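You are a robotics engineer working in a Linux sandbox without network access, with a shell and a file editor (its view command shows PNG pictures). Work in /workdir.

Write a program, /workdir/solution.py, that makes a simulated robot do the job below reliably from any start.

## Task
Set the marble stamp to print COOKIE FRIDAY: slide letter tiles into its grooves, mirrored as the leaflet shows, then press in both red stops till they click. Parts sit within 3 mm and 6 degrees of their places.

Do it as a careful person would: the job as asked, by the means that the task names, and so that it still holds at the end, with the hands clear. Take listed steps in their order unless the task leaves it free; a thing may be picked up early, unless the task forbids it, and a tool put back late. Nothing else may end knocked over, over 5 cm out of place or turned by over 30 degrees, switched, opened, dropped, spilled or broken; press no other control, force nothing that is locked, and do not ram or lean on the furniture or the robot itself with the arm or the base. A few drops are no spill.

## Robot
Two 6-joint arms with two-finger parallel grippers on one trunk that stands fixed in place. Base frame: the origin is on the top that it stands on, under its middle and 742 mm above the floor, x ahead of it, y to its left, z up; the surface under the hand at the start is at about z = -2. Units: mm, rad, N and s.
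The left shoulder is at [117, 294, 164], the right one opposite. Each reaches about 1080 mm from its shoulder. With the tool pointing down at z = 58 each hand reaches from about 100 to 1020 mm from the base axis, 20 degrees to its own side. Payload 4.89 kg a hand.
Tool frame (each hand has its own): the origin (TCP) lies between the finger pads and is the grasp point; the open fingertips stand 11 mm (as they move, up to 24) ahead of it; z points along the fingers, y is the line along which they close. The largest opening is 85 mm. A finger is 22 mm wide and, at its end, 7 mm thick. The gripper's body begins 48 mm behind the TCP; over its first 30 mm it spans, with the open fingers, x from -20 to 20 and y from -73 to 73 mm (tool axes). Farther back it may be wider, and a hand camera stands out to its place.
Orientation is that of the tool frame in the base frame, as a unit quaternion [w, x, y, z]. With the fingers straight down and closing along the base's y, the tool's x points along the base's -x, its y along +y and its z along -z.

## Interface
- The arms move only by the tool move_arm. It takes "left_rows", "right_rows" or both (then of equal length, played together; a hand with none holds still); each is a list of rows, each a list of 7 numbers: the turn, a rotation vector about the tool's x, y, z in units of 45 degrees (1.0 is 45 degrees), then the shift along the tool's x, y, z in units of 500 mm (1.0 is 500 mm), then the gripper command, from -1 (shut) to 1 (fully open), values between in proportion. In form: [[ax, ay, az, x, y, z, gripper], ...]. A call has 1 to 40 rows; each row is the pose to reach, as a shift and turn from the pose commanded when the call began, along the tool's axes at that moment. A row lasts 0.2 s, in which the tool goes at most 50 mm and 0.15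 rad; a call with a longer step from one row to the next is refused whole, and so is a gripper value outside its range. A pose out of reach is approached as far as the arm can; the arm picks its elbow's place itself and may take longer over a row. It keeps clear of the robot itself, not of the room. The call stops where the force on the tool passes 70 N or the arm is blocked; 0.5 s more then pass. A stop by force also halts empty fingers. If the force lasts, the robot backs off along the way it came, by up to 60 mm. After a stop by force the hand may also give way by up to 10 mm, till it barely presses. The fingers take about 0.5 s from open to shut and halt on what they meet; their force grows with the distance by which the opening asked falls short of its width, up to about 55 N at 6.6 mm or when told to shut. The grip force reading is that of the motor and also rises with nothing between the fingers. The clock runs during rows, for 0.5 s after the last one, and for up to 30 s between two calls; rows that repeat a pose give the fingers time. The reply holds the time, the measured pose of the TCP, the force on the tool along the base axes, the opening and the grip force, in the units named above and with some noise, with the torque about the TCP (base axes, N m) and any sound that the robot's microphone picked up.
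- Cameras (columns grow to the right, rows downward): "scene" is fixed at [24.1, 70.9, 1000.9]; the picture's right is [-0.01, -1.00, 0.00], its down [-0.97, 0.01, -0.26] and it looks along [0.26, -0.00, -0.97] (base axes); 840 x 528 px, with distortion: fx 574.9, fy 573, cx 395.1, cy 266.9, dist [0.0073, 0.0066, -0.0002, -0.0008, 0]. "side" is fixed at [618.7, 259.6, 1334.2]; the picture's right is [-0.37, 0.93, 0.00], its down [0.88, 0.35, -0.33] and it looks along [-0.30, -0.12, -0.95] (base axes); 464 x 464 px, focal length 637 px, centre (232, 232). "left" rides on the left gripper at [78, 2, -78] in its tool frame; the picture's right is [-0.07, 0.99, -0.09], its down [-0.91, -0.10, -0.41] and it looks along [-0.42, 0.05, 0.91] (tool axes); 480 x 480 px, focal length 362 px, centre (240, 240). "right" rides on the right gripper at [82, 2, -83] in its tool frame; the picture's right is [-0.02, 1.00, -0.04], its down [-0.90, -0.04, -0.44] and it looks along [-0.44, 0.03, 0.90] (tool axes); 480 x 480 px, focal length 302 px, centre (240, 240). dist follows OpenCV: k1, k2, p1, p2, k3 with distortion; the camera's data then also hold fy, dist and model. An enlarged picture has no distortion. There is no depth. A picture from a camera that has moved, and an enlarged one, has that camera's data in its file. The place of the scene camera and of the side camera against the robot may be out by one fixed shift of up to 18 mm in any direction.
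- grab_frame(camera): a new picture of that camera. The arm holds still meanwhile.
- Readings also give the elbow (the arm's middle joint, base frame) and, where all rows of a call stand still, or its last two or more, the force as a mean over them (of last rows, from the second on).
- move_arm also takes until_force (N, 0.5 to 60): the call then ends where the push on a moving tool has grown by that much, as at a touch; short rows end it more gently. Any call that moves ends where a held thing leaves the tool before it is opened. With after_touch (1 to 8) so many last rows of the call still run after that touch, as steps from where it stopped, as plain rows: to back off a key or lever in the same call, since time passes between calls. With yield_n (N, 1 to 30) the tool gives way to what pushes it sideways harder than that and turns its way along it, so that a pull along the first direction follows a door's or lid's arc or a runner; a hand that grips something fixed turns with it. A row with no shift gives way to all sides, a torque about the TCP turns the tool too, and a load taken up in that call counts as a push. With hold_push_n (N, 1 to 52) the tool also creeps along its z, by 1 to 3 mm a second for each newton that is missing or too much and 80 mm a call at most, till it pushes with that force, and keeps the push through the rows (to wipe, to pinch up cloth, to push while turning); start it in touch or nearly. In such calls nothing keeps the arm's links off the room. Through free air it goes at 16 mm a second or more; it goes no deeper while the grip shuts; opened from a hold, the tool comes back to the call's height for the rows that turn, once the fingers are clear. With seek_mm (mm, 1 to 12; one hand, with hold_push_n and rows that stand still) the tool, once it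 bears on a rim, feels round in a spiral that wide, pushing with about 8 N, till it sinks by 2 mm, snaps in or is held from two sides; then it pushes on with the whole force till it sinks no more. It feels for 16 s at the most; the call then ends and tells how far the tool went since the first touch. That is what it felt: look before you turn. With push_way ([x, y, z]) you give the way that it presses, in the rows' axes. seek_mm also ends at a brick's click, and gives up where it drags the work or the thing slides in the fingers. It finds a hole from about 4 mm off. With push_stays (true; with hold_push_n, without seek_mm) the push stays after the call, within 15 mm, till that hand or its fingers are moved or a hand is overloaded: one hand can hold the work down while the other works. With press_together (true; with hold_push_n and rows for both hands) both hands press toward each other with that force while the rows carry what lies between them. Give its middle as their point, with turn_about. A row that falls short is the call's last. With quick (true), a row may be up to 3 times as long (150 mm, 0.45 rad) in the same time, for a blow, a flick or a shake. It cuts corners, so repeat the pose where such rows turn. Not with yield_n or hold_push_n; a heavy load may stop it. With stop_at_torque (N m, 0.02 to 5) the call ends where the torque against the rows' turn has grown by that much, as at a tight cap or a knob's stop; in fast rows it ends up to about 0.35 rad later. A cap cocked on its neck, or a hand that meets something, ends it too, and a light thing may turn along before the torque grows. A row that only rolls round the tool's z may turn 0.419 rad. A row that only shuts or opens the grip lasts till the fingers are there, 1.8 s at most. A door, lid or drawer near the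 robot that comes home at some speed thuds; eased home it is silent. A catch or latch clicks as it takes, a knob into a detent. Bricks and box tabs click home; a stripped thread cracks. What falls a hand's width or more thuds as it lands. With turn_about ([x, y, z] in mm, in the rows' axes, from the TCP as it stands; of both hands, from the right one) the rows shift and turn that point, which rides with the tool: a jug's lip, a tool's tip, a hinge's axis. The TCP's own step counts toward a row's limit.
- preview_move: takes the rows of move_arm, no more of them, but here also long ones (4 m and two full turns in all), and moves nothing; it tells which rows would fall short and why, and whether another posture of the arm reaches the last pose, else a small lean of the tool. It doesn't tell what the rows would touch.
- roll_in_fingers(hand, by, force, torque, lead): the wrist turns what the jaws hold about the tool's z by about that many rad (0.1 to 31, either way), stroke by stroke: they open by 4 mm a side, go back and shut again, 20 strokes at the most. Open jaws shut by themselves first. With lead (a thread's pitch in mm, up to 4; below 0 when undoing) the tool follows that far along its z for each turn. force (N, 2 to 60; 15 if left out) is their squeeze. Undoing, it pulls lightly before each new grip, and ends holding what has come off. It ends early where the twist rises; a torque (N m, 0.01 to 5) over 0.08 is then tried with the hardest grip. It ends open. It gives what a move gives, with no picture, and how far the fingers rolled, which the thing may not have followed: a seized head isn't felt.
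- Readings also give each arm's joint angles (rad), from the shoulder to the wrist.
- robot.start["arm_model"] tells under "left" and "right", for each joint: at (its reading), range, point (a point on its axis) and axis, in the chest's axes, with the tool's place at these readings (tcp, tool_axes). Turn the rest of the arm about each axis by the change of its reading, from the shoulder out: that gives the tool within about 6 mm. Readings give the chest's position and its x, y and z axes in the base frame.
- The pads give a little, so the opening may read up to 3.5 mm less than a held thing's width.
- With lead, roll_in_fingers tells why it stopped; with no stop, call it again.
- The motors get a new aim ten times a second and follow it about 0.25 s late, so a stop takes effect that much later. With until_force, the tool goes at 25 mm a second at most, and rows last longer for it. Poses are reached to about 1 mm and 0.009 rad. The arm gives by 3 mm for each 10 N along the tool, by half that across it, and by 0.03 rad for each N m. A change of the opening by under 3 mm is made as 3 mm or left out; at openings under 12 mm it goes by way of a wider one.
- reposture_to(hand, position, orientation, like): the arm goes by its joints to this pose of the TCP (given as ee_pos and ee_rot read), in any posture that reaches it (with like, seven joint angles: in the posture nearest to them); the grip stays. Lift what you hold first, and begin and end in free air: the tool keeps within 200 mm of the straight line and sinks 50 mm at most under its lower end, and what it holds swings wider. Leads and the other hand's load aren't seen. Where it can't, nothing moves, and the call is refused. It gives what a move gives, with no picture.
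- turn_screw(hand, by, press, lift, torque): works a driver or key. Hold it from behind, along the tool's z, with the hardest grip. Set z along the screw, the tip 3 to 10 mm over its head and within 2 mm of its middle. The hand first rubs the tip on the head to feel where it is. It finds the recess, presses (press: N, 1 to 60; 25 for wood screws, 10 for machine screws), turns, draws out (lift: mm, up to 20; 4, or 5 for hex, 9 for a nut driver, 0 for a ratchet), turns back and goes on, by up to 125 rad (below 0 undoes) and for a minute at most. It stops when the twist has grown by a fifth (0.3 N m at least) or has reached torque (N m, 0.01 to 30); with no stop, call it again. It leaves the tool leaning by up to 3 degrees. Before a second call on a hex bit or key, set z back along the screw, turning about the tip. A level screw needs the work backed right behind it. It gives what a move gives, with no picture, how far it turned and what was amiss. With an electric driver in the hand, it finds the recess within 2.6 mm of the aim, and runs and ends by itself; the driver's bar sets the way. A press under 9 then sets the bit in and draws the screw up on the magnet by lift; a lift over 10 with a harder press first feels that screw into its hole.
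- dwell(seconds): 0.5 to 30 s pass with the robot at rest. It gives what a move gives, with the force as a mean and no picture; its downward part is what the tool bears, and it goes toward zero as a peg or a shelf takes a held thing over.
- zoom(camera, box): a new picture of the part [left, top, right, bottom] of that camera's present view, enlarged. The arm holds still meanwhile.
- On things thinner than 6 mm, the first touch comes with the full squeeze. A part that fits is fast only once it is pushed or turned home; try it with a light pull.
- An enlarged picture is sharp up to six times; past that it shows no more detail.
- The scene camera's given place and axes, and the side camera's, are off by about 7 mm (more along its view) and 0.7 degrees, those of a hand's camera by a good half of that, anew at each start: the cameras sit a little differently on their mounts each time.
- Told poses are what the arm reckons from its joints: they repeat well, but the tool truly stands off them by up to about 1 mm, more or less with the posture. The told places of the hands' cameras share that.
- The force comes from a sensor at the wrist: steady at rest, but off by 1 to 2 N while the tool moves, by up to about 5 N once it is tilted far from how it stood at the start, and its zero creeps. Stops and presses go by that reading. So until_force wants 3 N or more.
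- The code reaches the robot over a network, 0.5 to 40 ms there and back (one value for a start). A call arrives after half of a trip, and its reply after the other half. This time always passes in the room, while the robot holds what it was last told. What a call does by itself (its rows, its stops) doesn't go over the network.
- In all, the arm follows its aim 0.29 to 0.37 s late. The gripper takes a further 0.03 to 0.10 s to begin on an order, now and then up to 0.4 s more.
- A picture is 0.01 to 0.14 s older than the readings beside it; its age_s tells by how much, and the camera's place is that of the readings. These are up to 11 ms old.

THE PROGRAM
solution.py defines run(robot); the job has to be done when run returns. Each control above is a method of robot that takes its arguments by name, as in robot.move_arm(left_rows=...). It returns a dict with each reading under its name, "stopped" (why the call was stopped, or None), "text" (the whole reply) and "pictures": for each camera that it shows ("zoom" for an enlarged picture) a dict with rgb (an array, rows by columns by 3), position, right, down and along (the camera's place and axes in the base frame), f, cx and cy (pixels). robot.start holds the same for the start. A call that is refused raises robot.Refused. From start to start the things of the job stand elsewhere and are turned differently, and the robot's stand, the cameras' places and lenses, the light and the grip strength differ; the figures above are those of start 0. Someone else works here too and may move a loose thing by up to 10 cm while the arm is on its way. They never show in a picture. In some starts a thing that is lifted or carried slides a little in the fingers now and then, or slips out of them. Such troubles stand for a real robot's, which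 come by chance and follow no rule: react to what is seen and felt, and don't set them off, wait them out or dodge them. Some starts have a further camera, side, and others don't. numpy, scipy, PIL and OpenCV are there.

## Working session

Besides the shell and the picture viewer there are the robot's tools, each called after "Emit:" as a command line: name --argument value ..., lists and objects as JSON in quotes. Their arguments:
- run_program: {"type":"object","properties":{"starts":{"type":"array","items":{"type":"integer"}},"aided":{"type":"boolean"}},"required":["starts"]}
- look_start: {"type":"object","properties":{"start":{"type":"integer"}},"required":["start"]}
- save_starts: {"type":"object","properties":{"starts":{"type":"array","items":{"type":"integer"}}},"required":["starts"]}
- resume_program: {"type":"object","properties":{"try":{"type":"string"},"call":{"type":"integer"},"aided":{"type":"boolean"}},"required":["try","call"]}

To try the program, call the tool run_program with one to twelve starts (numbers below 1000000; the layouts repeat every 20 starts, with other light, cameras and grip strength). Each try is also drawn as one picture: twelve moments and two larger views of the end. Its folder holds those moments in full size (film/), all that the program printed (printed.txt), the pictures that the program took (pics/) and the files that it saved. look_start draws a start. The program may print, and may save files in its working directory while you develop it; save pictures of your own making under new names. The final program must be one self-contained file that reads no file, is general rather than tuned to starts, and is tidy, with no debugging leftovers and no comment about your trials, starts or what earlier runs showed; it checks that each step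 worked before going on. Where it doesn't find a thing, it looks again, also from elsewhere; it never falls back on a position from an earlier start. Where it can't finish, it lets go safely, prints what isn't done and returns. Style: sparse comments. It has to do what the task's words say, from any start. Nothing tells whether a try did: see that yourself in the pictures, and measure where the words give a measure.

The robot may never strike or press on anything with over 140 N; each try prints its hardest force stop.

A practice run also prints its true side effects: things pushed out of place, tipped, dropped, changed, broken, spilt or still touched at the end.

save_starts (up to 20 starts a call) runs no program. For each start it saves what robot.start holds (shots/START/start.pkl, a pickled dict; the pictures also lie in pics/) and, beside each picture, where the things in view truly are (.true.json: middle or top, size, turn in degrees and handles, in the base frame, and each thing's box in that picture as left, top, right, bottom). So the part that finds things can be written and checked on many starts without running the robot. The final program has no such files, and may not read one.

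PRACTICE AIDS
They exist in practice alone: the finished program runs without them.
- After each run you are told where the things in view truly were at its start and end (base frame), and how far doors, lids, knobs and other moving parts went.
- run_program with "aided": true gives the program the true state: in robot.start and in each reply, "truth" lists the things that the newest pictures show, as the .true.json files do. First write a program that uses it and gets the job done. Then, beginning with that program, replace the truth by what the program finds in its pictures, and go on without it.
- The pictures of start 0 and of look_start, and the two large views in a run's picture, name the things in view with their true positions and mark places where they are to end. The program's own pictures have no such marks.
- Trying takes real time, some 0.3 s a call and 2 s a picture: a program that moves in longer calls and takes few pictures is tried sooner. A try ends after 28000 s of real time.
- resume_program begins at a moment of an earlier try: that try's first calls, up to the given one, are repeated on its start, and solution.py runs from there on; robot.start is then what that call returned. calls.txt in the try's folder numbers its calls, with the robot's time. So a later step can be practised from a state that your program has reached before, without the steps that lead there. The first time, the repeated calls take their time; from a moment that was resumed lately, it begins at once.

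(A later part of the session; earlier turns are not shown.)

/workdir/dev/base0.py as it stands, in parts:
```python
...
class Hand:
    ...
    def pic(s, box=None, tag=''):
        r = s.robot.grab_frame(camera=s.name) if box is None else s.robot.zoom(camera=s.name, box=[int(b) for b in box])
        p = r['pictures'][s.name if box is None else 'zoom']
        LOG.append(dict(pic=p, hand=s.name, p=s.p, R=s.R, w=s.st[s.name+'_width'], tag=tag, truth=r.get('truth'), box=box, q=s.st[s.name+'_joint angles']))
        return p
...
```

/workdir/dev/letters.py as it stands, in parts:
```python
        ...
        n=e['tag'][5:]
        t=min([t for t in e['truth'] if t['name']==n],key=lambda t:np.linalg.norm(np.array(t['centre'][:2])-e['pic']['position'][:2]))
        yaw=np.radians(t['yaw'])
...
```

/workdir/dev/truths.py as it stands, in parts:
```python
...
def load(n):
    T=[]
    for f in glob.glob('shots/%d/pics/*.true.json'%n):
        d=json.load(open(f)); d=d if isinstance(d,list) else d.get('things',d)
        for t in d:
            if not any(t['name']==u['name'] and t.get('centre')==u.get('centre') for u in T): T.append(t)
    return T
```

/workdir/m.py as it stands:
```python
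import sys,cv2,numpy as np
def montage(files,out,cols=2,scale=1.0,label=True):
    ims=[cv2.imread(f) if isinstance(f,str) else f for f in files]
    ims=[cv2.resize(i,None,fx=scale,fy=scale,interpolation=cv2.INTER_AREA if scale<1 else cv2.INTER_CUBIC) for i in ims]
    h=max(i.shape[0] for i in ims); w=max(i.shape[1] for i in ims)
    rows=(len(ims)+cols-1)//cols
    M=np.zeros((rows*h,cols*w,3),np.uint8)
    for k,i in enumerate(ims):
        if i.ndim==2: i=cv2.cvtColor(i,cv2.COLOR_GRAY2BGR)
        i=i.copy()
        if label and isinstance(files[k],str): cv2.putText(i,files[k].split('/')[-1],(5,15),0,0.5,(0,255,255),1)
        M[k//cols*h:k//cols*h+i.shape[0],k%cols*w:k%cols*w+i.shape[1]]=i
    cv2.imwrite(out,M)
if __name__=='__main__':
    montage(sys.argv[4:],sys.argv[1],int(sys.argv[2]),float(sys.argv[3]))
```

```bash
mkdir -p /workdir/src && cd /workdir && cat > src/a_vision.py <<'E'
"""Sets the marble stamp to print COOKIE FRIDAY.

Poses are 4x4 matrices in mm. A thing's pose also holds its scale, so its
measures are written at their nominal size.
"""
from dataclasses import dataclass
from itertools import product

import cv2
import numpy as np
from numpy.linalg import inv, norm
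from scipy.spatial.transform import Rotation

WORDS = ('COOKIE', 'FRIDAY')

# Stamp: origin in the middle of its top, x toward the mouths of the grooves.
STAMP_X, STAMP_Y, STAMP_HEIGHT = 80.0, 45.95, 38.0
GROOVE_Y, GROOVE_END, GROOVE_DEPTH = 21.35, -72.6, 6.0
HOLE_X, HOLE_RADIUS, ENTRY_X = 41.56, 3.55, 68.0
BOARD_HEIGHT = 13.0

# Tiles and stops: origin in the middle of the foot; seated, they have the stamp's axes.
PITCH = 17.4
GLYPHS = {
    'A': [[(2, 7.8), (-2, 7.8), (-6.55, -7.15), (-4.1, -7.8), (-2.9, -3.75), (2.9, -3.75),
           (4.1, -7.8), (6.55, -7.15)], [(0, 5.2), (2.05, -1.45), (-2.05, -1.45)]],
    'C': [[(6.35, 4.9), (3, 7.85), (-3.05, 7.85), (-6.75, 4.5), (-4.95, 2.9), (-1.95, 5.6),
           (1.95, 5.6), (3.75, 3.95), (3.75, -3.95), (1.95, -5.6), (-1.95, -5.6), (-4.95, -2.9),
           (-6.75, -4.5), (-3.05, -7.85), (3, -7.85), (6.35, -4.9)]],
    'D': [[(6.35, 7.85), (-1.75, 7.85), (-6.35, 3.8), (-6.35, -3.8), (-1.75, -7.85), (6.35, -7.85)],
          [(3.75, 5.6), (3.75, -5.6), (-0.7, -5.6), (-3.75, -2.85), (-3.75, 2.85), (-0.7, 5.6)]],
    'E': [[(6.35, 7.85), (-6.35, 7.85), (-6.35, 5.6), (3.75, 5.6), (3.75, 1.12), (-3.8, 1.12),
           (-3.8, -1.12), (3.75, -1.12), (3.75, -5.6), (-6.35, -5.6), (-6.35, -7.85), (6.35, -7.85)]],
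    'F': [[(6.35, 7.85), (-6.35, 7.85), (-6.35, 5.6), (3.75, 5.6), (3.75, 1.12), (-3.8, 1.12),
           (-3.8, -1.12), (3.75, -1.12), (3.75, -7.85), (6.35, -7.85)]],
    'I': [[(3.8, 7.85), (-3.8, 7.85), (-3.8, 5.6), (-1.3, 5.6), (-1.3, -5.6), (-3.8, -5.6),
           (-3.8, -7.85), (3.8, -7.85), (3.8, -5.6), (1.3, -5.6), (1.3, 5.6), (3.8, 5.6)]],
    'K': [[(6.35, 7.85), (3.75, 7.85), (3.75, 1.7), (-4.65, 8), (-6.35, 6.3), (1.8, 0),
           (-6.35, -6.3), (-4.65, -8), (3.75, -1.7), (3.75, -7.85), (6.35, -7.85)]],
    'L': [[(6.35, 7.85), (3.75, 7.85), (3.75, -5.6), (-6.35, -5.6), (-6.35, -7.85), (6.35, -7.85)]],
    'O': [[(6.35, 4.9), (3, 7.85), (-3, 7.85), (-6.35, 4.9), (-6.35, -4.9), (-3, -7.85),
           (3, -7.85), (6.35, -4.9)],
          [(3.75, 3.95), (3.75, -3.95), (1.95, -5.6), (-1.95, -5.6), (-3.75, -3.95),
           (-3.75, 3.95), (-1.95, 5.6), (1.95, 5.6)]],
    'R': [[(6.35, 7.85), (-3.05, 7.85), (-6.35, 4.9), (-6.35, 1.3), (-2.8, -1.65), (-6.25, -6.85),
           (-4.05, -8.05), (0.3, -1.65), (3.75, -1.65), (3.75, -7.85), (6.35, -7.85)],
          [(3.75, 5.6), (3.75, 0.6), (-1.95, 0.6), (-3.75, 2.2), (-3.75, 3.95), (-1.95, 5.6)]],
    'T': [[(6.35, 7.85), (-6.35, 7.85), (-6.35, 5.6), (-1.3, 5.6), (-1.3, -7.85), (1.3, -7.85),
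           (1.3, 5.6), (6.35, 5.6)]],
    'U': [[(6.35, 7.85), (3.75, 7.85), (3.75, -3.95), (1.95, -5.6), (-1.95, -5.6), (-3.75, -3.95),
           (-3.75, 7.85), (-6.35, 7.85), (-6.35, -4.9), (-3, -7.85), (3, -7.85), (6.35, -4.9)]],
    'Y': [[(6.45, 6.65), (4.4, 7.95), (0, 2.2), (-4.4, 7.95), (-6.45, 6.65), (-1.3, -0.45),
           (-1.3, -7.85), (1.3, -7.85), (1.3, -0.45)]],
}

FINGERTIP = 24.1
DOWN = np.diag([-1.0, 1.0, -1.0, 1.0])


class Trouble(Exception):
    """A step did not work."""


# ---------------------------------------------------------------- geometry

def shift(x=0.0, y=0.0, z=0.0):
    pose = np.eye(4)
    pose[:3, 3] = x, y, z
    return pose


def turn(x=0.0, y=0.0, z=0.0):
    pose = np.eye(4)
    pose[:3, :3] = cv2.Rodrigues(np.array([x, y, z], float))[0]
    return pose


def grow(factor):
    return np.diag([factor, factor, factor, 1.0])


def nudge(change):
    return shift(*change[:3]) @ turn(*change[3:6])


def change_of(pose):
    return np.r_[pose[:3, 3], Rotation.from_matrix(rigid(pose)[:3, :3]).as_rotvec()]


def scale_of(pose):
    return norm(pose[:3, 0])


def rigid(pose):
    return pose @ grow(1 / scale_of(pose))


def place_of(pose):
    return pose[:3, 3].copy()


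def lean_of(pose, axis=(0, 0, 1)):
    """The shortest turn that takes the given axis to the pose's z."""
    z = unit(pose[:3, 2])
    return unit(np.cross(axis, z)) * np.arccos(np.clip(z @ axis, -1, 1))


def heading(pose):
    return np.arctan2(pose[1, 0], pose[0, 0])


def at_height(pose, z):
    return shift(z=z - pose[2, 3]) @ pose


def moved(pose, points):
    return np.asarray(points, float) @ pose[:3, :3].T + pose[:3, 3]


def unit(vectors):
    return vectors / np.maximum(norm(vectors, axis=-1, keepdims=True), 1e-12)


def wrap(angle):
    return (angle + np.pi) % (2 * np.pi) - np.pi


def rectangle(x, y):
    return [(x, -y), (x, y), (-x, y), (-x, -y)]


def circle(radius, corners):
    angles = np.arange(corners) * 2 * np.pi / corners
    return radius * np.column_stack([np.cos(angles), np.sin(angles)])


def dotted(lines, spacing):
    """Points along the lines, each followed by its line's direction."""
    dots = []
    for a, b in np.array(lines, float):
        count = max(1, int(norm(b - a) / spacing) - 1)
        dots += [np.r_[a + (b - a) * (k + 1) / (count + 1), unit(b - a)] for k in range(count)]
    return np.array(dots)


# ---------------------------------------------------------------- pictures

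class View:
    """A picture with its camera; blind marks the pixels in which something is in the way."""

    def __init__(self, rgb, pose, focal, centre, blind=None):
        self.rgb = np.asarray(rgb, np.float32)
        self.pose, self.inverse, self.eye = pose, inv(pose), place_of(pose)
        self.focal, self.centre = focal, np.array(centre, float)
        self.blind = np.zeros(self.rgb.shape[:2], np.uint8) if blind is None else blind

    def project(self, points):
        local = moved(self.inverse, points)
        return self.centre + self.focal * local[..., :2] / np.maximum(local[..., 2:], 1)

    def meet(self, pixel, z):
        ray = self.pose[:3, :3] @ np.r_[(pixel - self.centre) / self.focal, 1]
        return self.eye + ray * (z - self.eye[2]) / min(ray[2], -0.05)

    def pixels_per_mm(self, point):
        return self.focal / max(moved(self.inverse, point)[2], 20)

    def shows(self, pixels):
        pixels = np.round(pixels).astype(int)
        inside = np.clip(pixels, 4, np.array(self.blind.shape[::-1]) - 5)
        return (inside == pixels).all(-1) & (self.blind[inside[..., 1], inside[..., 0]] == 0)

    def without(self, bodies):
        blind = self.blind.copy()
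        for corners in bodies:
            cv2.fillConvexPoly(blind, cv2.convexHull(self.project(corners).astype(np.int32)), 1)
        return View(self.rgb, self.pose, self.focal, self.centre, blind)

    def crop(self, point, half, pixels_per_mm):
        gain = pixels_per_mm / self.pixels_per_mm(point)
        side = int(2 * half * pixels_per_mm)
        offset = (side - 1) / 2 - gain * self.project(point)
        warp = np.column_stack([gain * np.eye(2), offset])
        rgb = cv2.GaussianBlur(self.rgb, (0, 0), 0.35 / gain) if gain < 0.8 else self.rgb
        rgb = cv2.warpAffine(rgb, warp, (side, side), flags=cv2.INTER_CUBIC,
                             borderMode=cv2.BORDER_REPLICATE)
        blind = cv2.warpAffine(self.blind, warp, (side, side), flags=cv2.INTER_NEAREST, borderValue=1)
        return View(rgb, self.pose, gain * self.focal, gain * self.centre + offset, blind)


def paleness(rgb):
    return rgb.min(2)


def redness(rgb):
    rest = rgb[..., 1:].max(2)
    return 300 * np.clip((rgb[..., 0] - rest) / (rgb[..., 0] + rest + 20), 0.15, 0.45)


def contrasts(rgb, blur, angles):
    """How fast the colour changes along each of the directions."""
    rgb = cv2.GaussianBlur(rgb, (0, 0), blur)
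    across, down = cv2.Sobel(rgb, -1, 1, 0) / 8, cv2.Sobel(rgb, -1, 0, 1) / 8
    return [norm(across * float(np.cos(a)) + down * float(np.sin(a)), axis=2) for a in angles]


# ---------------------------------------------------------------- shapes

class Prism:
    def __init__(self, rings, low, high, dark=False):
        self.low, self.high, self.dark = low, high, dark
        self.corners = np.vstack(rings).astype(float)
        self.rings = np.split(np.arange(len(self.corners)), np.cumsum([len(r) for r in rings])[:-1])
        self.next = np.concatenate([np.roll(ring, -1) for ring in self.rings])
        self.normals = unit(self.corners[self.next] - self.corners)[:, ::-1] * [1, -1]
        self.points = np.array([[(*corner, z) for corner in self.corners] for z in (low, high)])

    def facing(self, eye):
        walls = ((eye[:2] - self.corners) * self.normals).sum(1) > 0
        return walls, (eye[2] < self.low, eye[2] > self.high)

    def outline(self, eye):
        walls, caps = self.facing(eye)
        lines = [self.points[:, j] for j in self.next[walls != walls[self.next]]]
        for level, cap in zip(self.points, caps):
            lines += [level[[i, self.next[i]]] for i in np.flatnonzero(walls != cap)]
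        return lines


class Shape:
    """A tile or a stop, as a stack of prisms; the second of them is the one to grip."""

    def __init__(self, name, prisms, tone, symmetry):
        self.name, self.prisms, self.tone, self.symmetry = name, prisms, tone, symmetry
        self.body = prisms[1]
        self.width = 2 * self.body.corners[:, 1].max()
        self.points = np.vstack([prism.points.reshape(-1, 3) for prism in prisms])
        self.middle = np.array([0, 0, 10.0])

    def draw(self, view, pose, ground=0.0, dark=0.0, side=1.0, top=1.0):
        picture = np.full(view.blind.shape, ground, np.float32)
        eye, up = moved(inv(pose), view.eye), unit(pose[2, :3])
        for prism in sorted(self.prisms, key=lambda p: -max(p.low - eye[2], eye[2] - p.high)):
            pixels = np.round(16 * view.project(moved(pose, prism.points))).astype(np.int32)
            walls, caps = prism.facing(eye)
            quads = np.stack([pixels[0], pixels[0, prism.next], pixels[1, prism.next], pixels[1]], 1)
            faces = [([quad], rise) for quad, rise in zip(quads[walls], prism.normals[walls] @ up[:2])]
            faces += [([pixels[k, ring] for ring in prism.rings], (2 * k - 1) * up[2])
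                      for k in (0, 1) if caps[k]]
            for rings, rise in faces:
                shade = dark if prism.dark else side + (top - side) * max(rise, 0)
                cv2.fillPoly(picture, rings, float(shade), shift=4)
        return picture

    def edges(self, view, pose):
        eye = moved(inv(pose), view.eye)
        dots = dotted([line for prism in self.prisms for line in prism.outline(eye)], 0.8)
        fine = view.crop(moved(pose, self.middle), 24, 12)
        bright = self.draw(fine, pose)
        pixels, normals = project_edges(fine, pose, dots)
        one, other = (np.clip(np.round(pixels + way * normals).astype(int), 0, len(bright) - 1)
                      for way in (-2, 2))
        return dots[bright[one[:, 1], one[:, 0]] != bright[other[:, 1], other[:, 0]]]

    def bulk(self, pose, margin=1.2):
        return moved(pose, self.middle + margin * (self.points - self.middle))


TILES = {letter: Shape(f'tile {letter}',
                       [Prism([rectangle(8.7, 12.1)], 0, 2.5), Prism([rectangle(8.65, 9.2)], 2.5, 17.5),
                        Prism(rings, 17.5, 21, dark=True)], paleness, 2 if letter in 'IO' else 1)
         for letter, rings in GLYPHS.items()}
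STOP = Shape('red stop', [Prism([circle(2.75, 8)], -4.7, 0), Prism([circle(8.25, 24)], 0, 18.7)],
             redness, 12)


class StampShape:
    def __init__(self):
        wall = [(STAMP_X, 12.7), (55.8, 12.7), (50.6, 10.2), (GROOVE_END - 0.25, 10.2)]
        wall = [(x, -y) for x, y in wall] + wall[::-1]
        x, y = STAMP_X, STAMP_Y
        outside = [[(5 - x, -y, 0), (x - 5, -y, 0)], [(x - 5, y, 0), (5 - x, y, 0)],
                   [(-x, y - 5, 0), (-x, 5 - y, 0)], [(x, -7, 0), (x, 7, 0)]]
        grooves, holes = [], []
        for y in (-GROOVE_Y, GROOVE_Y):
            rim = [(a, y + b, 0) for a, b in wall]
            hole = [(HOLE_X + a, y + b, -GROOVE_DEPTH) for a, b in circle(HOLE_RADIUS, 8)]
            grooves += zip(rim, rim[1:])
            holes += zip(hole, hole[1:] + hole[:1])
            outside.append([(x, y - 10, -GROOVE_DEPTH), (x, y + 10, -GROOVE_DEPTH)])
        self.rims = dotted(outside + grooves, 1.5)
        self.holes = dotted(holes, 0.45)
        self.pattern = np.zeros((116, 184, 2), np.float32)
        for dot in dotted(outside + grooves + holes, 0.25):
            self.pattern[int(round(dot[1] + 58)), int(round(dot[0] + 92))] = abs(dot[4]), abs(dot[3])
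        self.pattern = cv2.GaussianBlur(self.pattern, (0, 0), 1.6)

    def edges(self, view, pose):
        # A rim is crisp only where the wall under it is turned away from the camera.
        rims = self.rims
        facing = np.cross(unit(moved(inv(pose), view.eye) - rims[:, :3]), rims[:, 3:])[:, 2]
        slanted = abs(rims[:, 3] * rims[:, 4]) > 0.1
        return np.vstack([rims[(facing < 0) | (facing > 0.5) | slanted], self.holes])

    def guesses(self, view, middle, half):
        """Poses at which the picture, laid flat at the middle's height, has the stamp's edges."""
        steps = np.arange(-half, half + 1.0)
        grid = np.dstack([*np.meshgrid(steps, steps), np.zeros((len(steps),) * 2)])
        patterns = [(s, cv2.resize(self.pattern, None, fx=s, fy=s)) for s in (0.93, 0.98, 1.03, 1.08)]
        found = []
        for yaw in np.radians(np.arange(0, 180, 3)):
            plane = shift(*middle) @ turn(z=yaw)
            pixels = view.project(moved(plane, grid)).astype(np.float32)
            flat = cv2.remap(view.rgb, pixels, None, cv2.INTER_LINEAR, borderMode=cv2.BORDER_REPLICATE)
            lines = np.dstack(contrasts(flat, 1.0, (0, np.pi / 2)))
            lines = lines / (norm(lines, axis=2, keepdims=True) + 2) * view.shows(pixels)[..., None]
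            for scale, pattern in patterns:
                scores = cv2.matchTemplate(lines, pattern - pattern.mean(), cv2.TM_CCORR) / scale ** 2
                _, score, _, corner = cv2.minMaxLoc(scores)
                x, y = np.array(corner) + np.array(pattern.shape[1::-1]) / 2 - half
                found.append((score, plane @ shift(x, y) @ grow(scale)))
        poses = []
        for _, pose in sorted(found, key=lambda item: -item[0]):
            if all(norm(place_of(pose) - place_of(other)) > 15 for other in poses):
                poses.append(pose)
        return poses[:3]


STAMP = StampShape()


# ---------------------------------------------------------------- fitting

FLAT = (3, 3, 0.5, 0, 0, 0.1, 0)
EDGE_NOISE = 0.3


def project_edges(view, pose, dots):
    pixels = view.project(moved(pose, dots[:, :3]))
    along = unit(view.project(moved(pose, dots[:, :3] + 0.1 * dots[:, 3:])) - pixels)
    return pixels, along[:, ::-1] * [-1, 1]


def best_offset(view, pixels, normals, slack):
    maps = [np.pad(np.sqrt(m) * (view.blind == 0), slack)
            for m in contrasts(view.rgb, 2.0, np.arange(8) * np.pi / 8)]
    ways = np.round(np.arctan2(normals[:, 1], normals[:, 0]) * 8 / np.pi).astype(int) % 8
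    total = np.zeros((2 * slack + 1,) * 2)
    for (u, v), way in zip(np.round(pixels).astype(int), ways):
        total += maps[way][v:v + 2 * slack + 1, u:u + 2 * slack + 1]
    return np.array(cv2.minMaxLoc(total)[3]) - slack


class Match:
    """The edges of a picture that lie nearest to those of a shape."""

    def __init__(self, view, shape, pose, reach, slack=0):
        self.view, self.gain = view, view.pixels_per_mm(place_of(pose))
        dots = shape.edges(view, pose)
        dots = dots[view.shows(project_edges(view, pose, dots)[0])]
        self.sought = len(dots)
        if self.sought < 12:
            raise Trouble('the thing is out of view')
        pixels, normals = project_edges(view, pose, dots)
        if slack:
            pixels = pixels + best_offset(view, pixels, normals, int(slack * self.gain))
        reach = max(3, int(reach * self.gain))
        steps = np.arange(-reach - 2, reach + 3)
        across = pixels[:, None] + steps[:, None] * normals[:, None]
        along = (normals[:, ::-1] * [-1, 1])[:, None]
        smooth = cv2.GaussianBlur(view.rgb, (0, 0), 0.8)
        colours = sum(cv2.remap(smooth, (across + k * along).astype(np.float32), None, cv2.INTER_LINEAR,
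                                borderMode=cv2.BORDER_REPLICATE) for k in range(-2, 3)) / 5
        slopes = norm(colours[:, 2:] - colours[:, :-2], axis=2)
        before, here, after, steps = slopes[:, :-2], slopes[:, 1:-1], slopes[:, 2:], steps[2:-2]
        peaks = here * (here >= before) * (here >= after)
        best = np.arange(len(dots)), (peaks * np.exp(-0.5 * (steps / reach) ** 2)).argmax(1)
        fraction = 0.5 * (before - after)[best] / np.minimum((before - 2 * here + after)[best], -1e-6)
        clear = peaks[best] > 3
        self.dots, self.normals = dots[clear], normals[clear]
        self.found = (pixels + (steps[best[1]] + fraction)[:, None] * normals)[clear]

    def errors(self, pose):
        misses = self.view.project(moved(pose, self.dots[:, :3])) - self.found
        return (misses * self.normals).sum(1) / self.gain

    def support(self, pose):
        return (abs(self.errors(pose)) < max(0.3, 0.8 / self.gain)).sum() / self.sought


def solve(errors, values, spread, softness):
    """One robust least-squares step; spread tells how far from zero each value may lie."""
    basis = np.diag(np.array(spread, float))[np.flatnonzero(spread)]
    misses = errors(values)
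    slopes = np.column_stack([(errors(values + 1e-3 * b) - misses) / 1e-3 for b in basis])
    prior = basis @ values / (basis ** 2).sum(1)
    step = np.zeros(len(basis))
    for _ in range(8):
        weighted = slopes.T / (1 + ((misses + slopes @ step) / softness) ** 2) / EDGE_NOISE ** 2
        step = -np.linalg.solve(weighted @ slopes + np.eye(len(basis)), weighted @ misses + prior)
    return values + step @ basis


def varied(pose, values):
    return pose @ nudge(values) @ grow(1 + values[6])


def fit(views, shape, pose, spread=FLAT, reaches=(1.5, 1.0, 0.6), slack=0):
    """Lays the shape's edges on those of the pictures; gives the pose and the share that agrees."""
    values = np.zeros(7)
    for reach in reaches:
        matches = [Match(view, shape, varied(pose, values), reach, slack) for view in views]
        values = solve(lambda v: np.concatenate([m.errors(varied(pose, v)) for m in matches]),
                       values, spread, reach / 4)
        slack = 0
    pose = varied(pose, values)
    return pose, min(match.support(pose) for match in matches)


def spot(view, options, slack, pixels_per_mm=2.0):
    """Of the (shape, pose) options at one place, the likeliest: its score, shape and shifted pose."""
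    shape, pose = options[0]
    middle = moved(pose, shape.middle)
    tone = shape.tone(view.crop(middle, 17 + slack, pixels_per_mm).rgb)
    frame = view.crop(middle, 17, 3 * pixels_per_mm)
    core = shape.tone(view.crop(middle, 12, pixels_per_mm).rgb)
    dark, top = np.percentile(core, (4, 96))
    ground = np.median([tone[0], tone[-1], tone[:, 0], tone[:, -1]])
    side = top if shape is STOP else 0.65 * top
    best = None
    for shape, pose in options:
        drawn = cv2.resize(shape.draw(frame, pose, ground, dark, side, top), None, fx=1 / 3, fy=1 / 3,
                           interpolation=cv2.INTER_AREA)
        scores = cv2.matchTemplate(tone, cv2.GaussianBlur(drawn, (0, 0), 0.6), cv2.TM_CCOEFF_NORMED)
        _, score, _, corner = cv2.minMaxLoc(scores)
        if best is None or score > best[0]:
            best = score, shape, pose, np.array(corner) - (len(scores) - 1) / 2
    score, shape, pose, offset = best
    there = frame.meet(frame.project(middle) + 3 * offset, middle[2])
    return score * (top > ground + 10), shape, shift(*(there - middle)) @ pose


def read_letter(view, pose):
    """The letter on an upright tile, the pose that goes with it and how well it matches."""
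    view = view.crop(moved(pose, (0, 0, 18)), 16, 8)
    face = np.zeros(view.blind.shape, np.uint8)
    corners = view.project(moved(pose, [(x, y, 17.5) for x, y in rectangle(8.3, 8.3)]))
    face = cv2.fillConvexPoly(face, np.round(corners).astype(np.int32), 1) > 0
    seen = np.sqrt(np.maximum(view.rgb.mean(2)[face], 0))
    best = None
    for shape, quarter in product(TILES.values(), range(4)):
        turned = pose @ turn(z=quarter * np.pi / 2)
        drawn = cv2.GaussianBlur(shape.draw(view, turned, ground=1.0), (0, 0), 2.0)[face]
        score = unit(drawn - drawn.mean()) @ unit(seen - seen.mean())
        if quarter < 4 // shape.symmetry and (best is None or score > best[0]):
            best = score, shape, turned
    return best


def blobs(view, tone, middle, half):
    """Places of small things that stand out in the given tone, the clearest first."""
    view = view.crop(middle, half + 20, 1.0)
    lumps = cv2.morphologyEx(tone(view.rgb), cv2.MORPH_TOPHAT,
                             cv2.getStructuringElement(cv2.MORPH_ELLIPSE, (33, 33)))
    lumps = cv2.GaussianBlur(lumps * (view.blind == 0), (0, 0), 7)
    rows, columns = np.nonzero((lumps == cv2.dilate(lumps, np.ones((15, 15)))) & (lumps > 12))
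    order = np.argsort(-lumps[rows, columns])
    places = [view.meet(np.array([columns[i], rows[i]]), middle[2]) for i in order]
    return [place for place in places if norm(place - middle) < half][:20]


def crossing(rays):
    """The point nearest to the rays, each given by two of its points."""
    planes = [np.eye(3) - np.outer(unit(b - a), unit(b - a)) for a, b in rays]
    return np.linalg.solve(sum(planes), sum(plane @ a for plane, (a, _) in zip(planes, rays)))

E
cat > dev/t1.py <<'E'
import sys,pickle,time; sys.path[:0]=['.','src']
from a_vision import *
from m import montage
def V(p,fix=np.zeros(6)):
    T=np.eye(4); T[:3,:3]=np.column_stack([p['right'],p['down'],p['along']]); T[:3,3]=p['position']
    return View(p['rgb'],T@nudge(fix),p['f'],(p['cx']-.5,p['cy']-.5))
def over(v,items,txt=''):
    im=np.clip(v.rgb,0,255).astype(np.uint8)[:,:,::-1].copy()
    cs,_=cv2.findContours(v.blind,1,1); cv2.drawContours(im,cs,-1,(255,0,255),1)
    for sh,pose in items:
        d=sh.edges(v,pose)
        for q in v.project(moved(pose,d[:,:3])): cv2.circle(im,tuple(int(a) for a in np.round(q*16)),10,(0,0,255) if sh is not STOP else (0,255,0),-1,cv2.LINE_AA,4)
    cv2.putText(im,txt,(3,14),0,.5,(0,255,255)); return im
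def S(p): return '%s yaw %.2f s %.4f lean %s'%(place_of(p).round(2),np.degrees(heading(p)),scale_of(p),np.degrees(lean_of(p))[:2].round(1))
if __name__=='__main__':
    import os
    ims=[]
    for n in sorted(map(int,os.listdir('shots')))[:20]:
        p=pickle.load(open('shots/%d/start.pkl'%n,'rb'))['pictures']['scene']; v=V(p)
        t=time.time(); g=STAMP.guesses(v,np.array([320,30,35.]),240)
        print(n,S(g[0]),round(time.time()-t,1))
        ims.append(over(v.crop(place_of(g[0]),120,1.2),[(STAMP,g[0])],str(n)))
    montage(ims,'v/a.png',5)
E
OMP_NUM_THREADS=1 python3 dev/t1.py
```

```text
0 [348.36  60.7   35.  ] yaw 84.00 s 0.9300 lean [0. 0.] 3.5
1 [352.21 -63.75  35.  ] yaw 78.00 s 0.9800 lean [0. 0.] 3.5
2 [350.21 -17.42  35.  ] yaw 84.00 s 0.9800 lean [0. 0.] 3.5
3 [475.66 -40.91  35.  ] yaw 78.00 s 0.9800 lean [0. 0.] 3.5
4 [257.3   -5.23  35.  ] yaw 78.00 s 0.9300 lean [0. 0.] 3.6
5 [333.61  16.    35.  ] yaw 84.00 s 0.9300 lean [0. 0.] 3.8
6 [ 288.65 -105.44   35.  ] yaw 168.00 s 0.9300 lean [0. 0.] 3.8
7 [395.66 -52.16  35.  ] yaw 54.00 s 1.0300 lean [0. 0.] 3.8
8 [328.27  -9.67  35.  ] yaw 111.00 s 1.0300 lean [0. 0.] 3.7
9 [264.96  48.46  35.  ] yaw 102.00 s 0.9300 lean [0. 0.] 3.5
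10 [361.58 -21.52  35.  ] yaw 75.00 s 1.0300 lean [0. 0.] 3.5
11 [271.01  69.62  35.  ] yaw 87.00 s 0.9800 lean [0. 0.] 3.6
12 [516.32 -96.67  35.  ] yaw 96.00 s 0.9300 lean [0. 0.] 3.6
13 [474.54  19.55  35.  ] yaw 99.00 s 0.9300 lean [0. 0.] 3.6
14 [302. -13.  35.] yaw 90.00 s 0.9800 lean [0. 0.] 3.7
16 [278.12 -91.91  35.  ] yaw 18.00 s 0.9300 lean [0. 0.] 3.9
17 [337.35  92.33  35.  ] yaw 66.00 s 1.0300 lean [0. 0.] 3.7
18 [333.37  66.3   35.  ] yaw 84.00 s 1.0800 lean [0. 0.] 3.7
19 [346.56  41.29  35.  ] yaw 99.00 s 0.9800 lean [0. 0.] 3.5
20 [347.48  52.25  35.  ] yaw 84.00 s 0.9800 lean [0. 0.] 3.5
```

View /workdir/v/a.png

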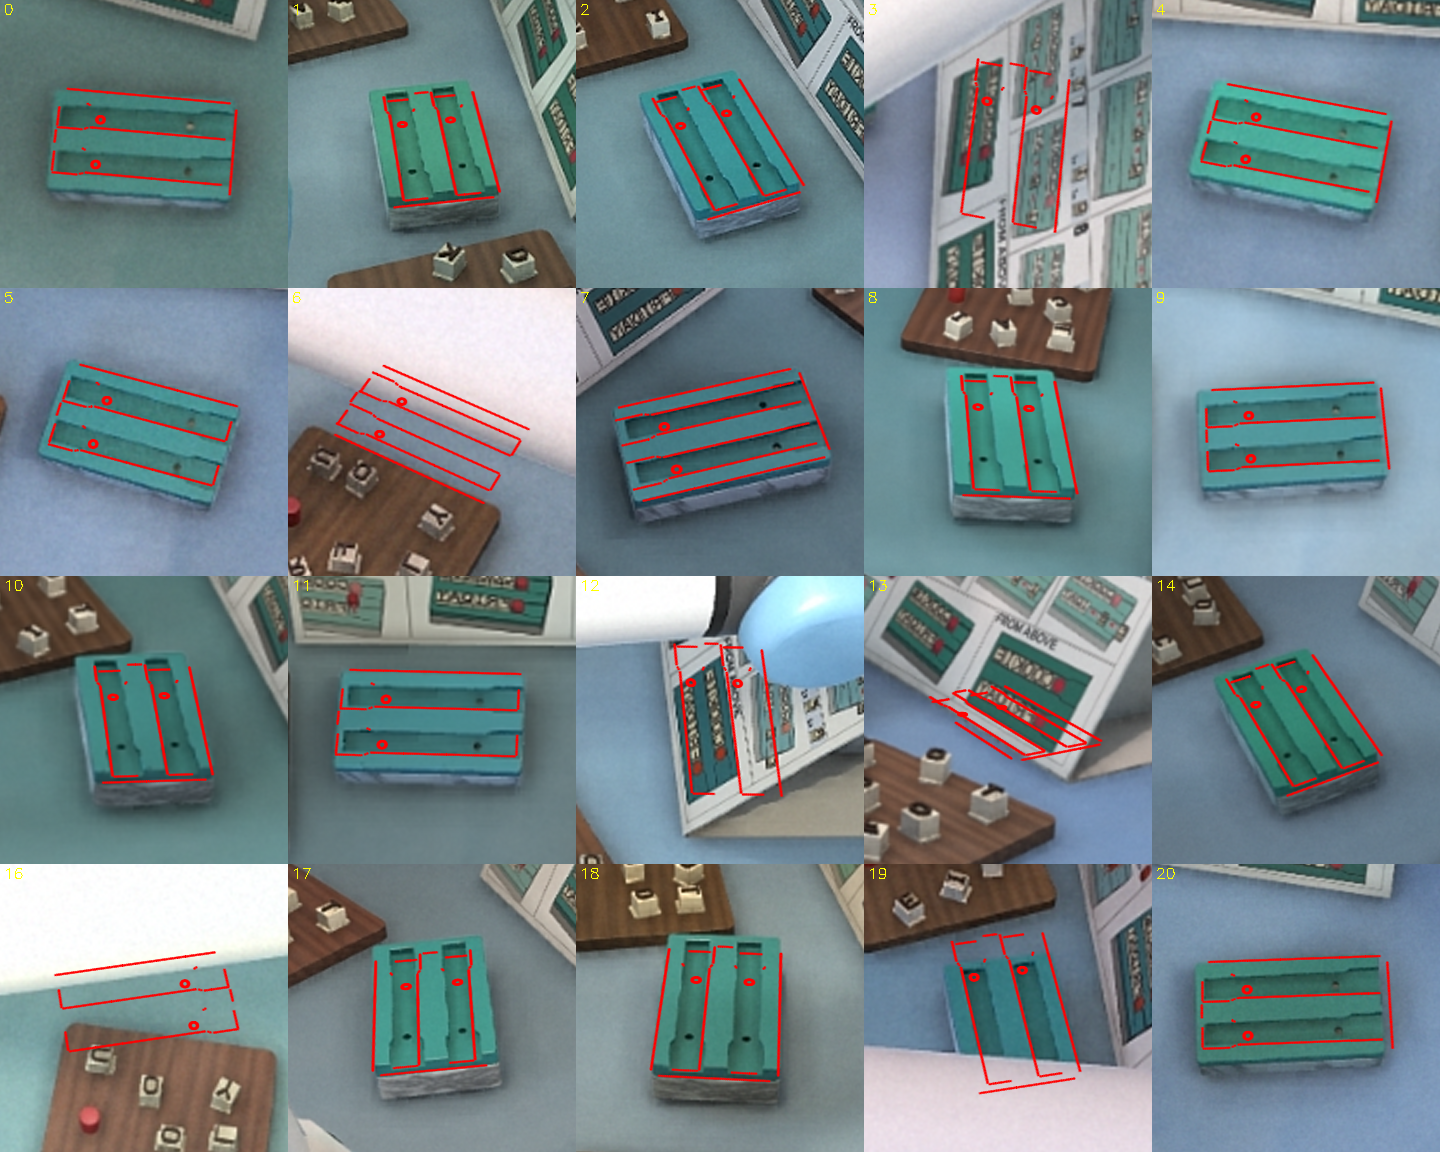

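```bash
cd /workdir && ls src dev && wc -l src/*.py
```

```text
dev:
base0.py
fitdim.py
letters.py
r2.py
rect.py
t1.py
truths.py

src:
a_vision.py
476 src/a_vision.py
```

```bash
cd /workdir && ls runs/006_start0 && grep -n "" runs/006_start0/printed.txt | sed -n '1,200p' | cut -c1-210 | grep -E "to \[ ?3[0-9]{2}\.[0-9]? +-?[0-9.]+ +(5|6)[0-9]\." | sed -E 's/\{.*(heard[^,]*).*/\1/; s/\{.*//' | tail -32
```

```text
calls.txt
film
film.png
log.pkl
pics
printed.txt
solution.py
5:right t 37.8 to [354.5 -13.9  68.2] err [0.34 0.23 0.4 ] [-0.0013  0.0015  0.0002] F [0.1, -0.7, 0.3] w 17.7 38.8 None 
6:right t 39.1 to [354.5 -13.9  61.7] err [-0.06  0.23  0.3 ] [-0.0013  0.0015  0.0002] F [-0.1, -0.1, 0.1] w 17.7 39.3 None 
7:right t 40.6 to [354.5 -13.9  61.2] err [-0.06 -0.07 -0.  ] [-0.0013  0.0015  0.0002] F [-0.3, 0.3, -0.1] w 17.7 39.2 None 
8:right t 42.1 to [354.5 -13.9  60.7] err [-0.06 -0.07  0.5 ] [-0.0013  0.0015  0.0002] F [-0.4, 0.2, -0.2] w 17.7 38.9 None 
9:right t 43.6 to [354.5 -13.9  60.2] err [ 0.04 -0.07  0.5 ] [-0.0013  0.0015  0.0002] F [-0.4, 0.2, 1.7] w 17.7 38.9 None 
10:right t 45.1 to [354.5 -13.9  59.7] err [ 0.04 -0.07  1.  ] [-0.0013  0.0015  0.0002] F [-0.5, 0.0, 1.7] w 17.7 38.8 None 
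11:right t 46.8 to [355.   -8.   59.7] err [ 0.   -0.25  0.9 ] [-0.0013  0.0015  0.0031] F [-0.4, -1.5, 2.9] w 17.7 38.8 None 
12:right t 48.4 to [355.5  -2.   59.7] err [-0.23 -0.72  0.7 ] [-0.0042  0.0016  0.0031] F [0.7, -1.8, 2.5] w 17.7 38.9 None 
13:right t 50.1 to [356.1   4.   59.7] err [-0.37 -0.5   0.9 ] [-0.0042  0.0016  0.0002] F [0.4, -2.0, 3.6] w 17.7 39.2 None 
14:right t 51.8 to [356.6  10.   59.7] err [-0.4  -0.27  0.8 ] [-0.0042  0.0016  0.0002] F [0.8, -1.9, 3.5] w 17.7 39.1 None 
15:right t 54.9 to [365.5 109.6  59.7] err [-0.33 -0.17  0.6 ] [-0.0042  0.0016  0.0002] F [0.3, -1.8, 3.3] w 17.7 38.8 None 
16:right t 56.4 to [365.6 110.3  59.7] err [-0.49  0.13  0.6 ] [-0.0013  0.0015  0.0002] F [0.5, -1.1, 0.2] w 17.7 39.1 None 
18:right t 57.8 to [365.7 111.   59.7] err [-0.55 -0.57  0.6 ] [-0.0013  0.0015  0.0002] F [0.5, -0.6, 0.2] w 17.7 39.1 None 
20:right t 59.3 to [365.7 111.7  59.7] err [-0.62 -0.17  0.6 ] [-0.0013  0.0015  0.0002] F [0.5, -0.9, 0.3] w 17.7 38.8 None 
22:right t 60.8 to [365.8 112.4  59.7] err [-0.68 -0.56  0.6 ] [-0.0055  0.0031  0.0002] F [0.0, -3.7, 0.7] w 17.7 39.1 None 
24:right t 62.3 to [365.8 113.1  59.7] err [-0.74 -1.26  0.6 ] [-0.0055  0.0031  0.0002] F [0.1, -3.3, 0.9] w 17.7 39.3 None 
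26:right t 64.0 to [365.8 113.1  59.7] err [-0.84 -0.66  0.5 ] [0.003  0.0027 0.0002] F [0.2, -0.6, -0.5] w 28.4 0.0 None 
36:right t 102.0 to [317.2  19.   68.5] err [-0.11 -0.08 -0.1 ] [0.     0.     0.0031] F [0.4, 0.2, 0.0] w 15.7 40.1 None 
37:right t 103.3 to [317.2  19.   67. ] err [-0.21 -0.18  0.3 ] [0.     0.     0.0031] F [0.3, -0.1, 0.2] w 15.7 40.8 None 
38:right t 104.5 to [317.2  19.   65.5] err [-0.21 -0.08 -0.  ] [0.     0.     0.0031] F [0.0, -0.1, -0.3] w 15.7 40.5 None 
39:right t 105.8 to [317.2  19.   64. ] err [-0.21 -0.28  0.5 ] [0.     0.     0.0031] F [0.2, -0.3, 0.2] w 15.7 40.3 None 
40:right t 107.1 to [317.2  19.   62.5] err [-0.51 -0.18 -0.3 ] [-0.0013  0.0015  0.0031] F [-2.0, -1.2, -0.4] w 15.7 40.2 None 
41:right t 108.4 to [317.2  19.   61. ] err [-0.51 -0.38  0.2 ] [0.0001 0.0028 0.0031] F [-0.9, -0.6, 0.3] w 15.7 40.0 None 
42:right t 109.7 to [317.2  19.   59.5] err [-0.51 -0.28  1.5 ] [0.0001 0.0028 0.0031] F [-1.3, -1.1, 4.9] w 15.7 40.2 None 
43:right t 111.0 to [317.2  19.   58. ] err [-0.51 -0.18  2.9 ] [0.0001 0.0028 0.0031] F [-1.6, -1.9, 7.8] w 15.7 40.9 None 
44:right t 112.2 to [317.2  19.   56.5] err [-1.01 -0.38  3.7 ] [-0.0042  0.0016  0.0059] F [-2.9, -2.8, 8.6] w 15.7 40.1 None 
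45:right t 113.5 to [317.2  19.   55. ] err [-0.91 -0.48  5.2 ] [-0.0012  0.0043  0.0059] F [-5.5, -2.9, 14.0] w 15.7 40.4 None 
46:right t 114.8 to [317.2  19.   53.5] err [-0.91 -0.38  6.7 ] [-0.0012  0.0043  0.0059] F [-6.1, -3.5, 16.3] w 15.7 40.4 None 
47:right t 116.1 to [317.2  19.   52. ] err [-0.91 -0.38  8.2 ] [-0.0012  0.0043  0.0059] F [-7.3, -4.9, 21.6] w 15.7 39.9 None 
48:right t 117.4 to [317.2  19.   50.5] err [-0.91 -0.38  9.7 ] [-0.0012  0.0043  0.0059] F [-7.6, -5.1, 24.0] w 15.7 39.4 None 
51:right t 121.2 to [317.2  19.   56.5] err [-0.91 -0.48  3.64] [0.0001 0.0028 0.0059] F [-5.3, -2.7, 11.1] w 15.7 40.4 None 
52:right t 123.3 to [317.2  19.   56.5] err [-1.01 -0.48  3.64] [0.     0.     0.0059] F [0.2, 0.0, 0.1] w 28.4 0.1 None 
```

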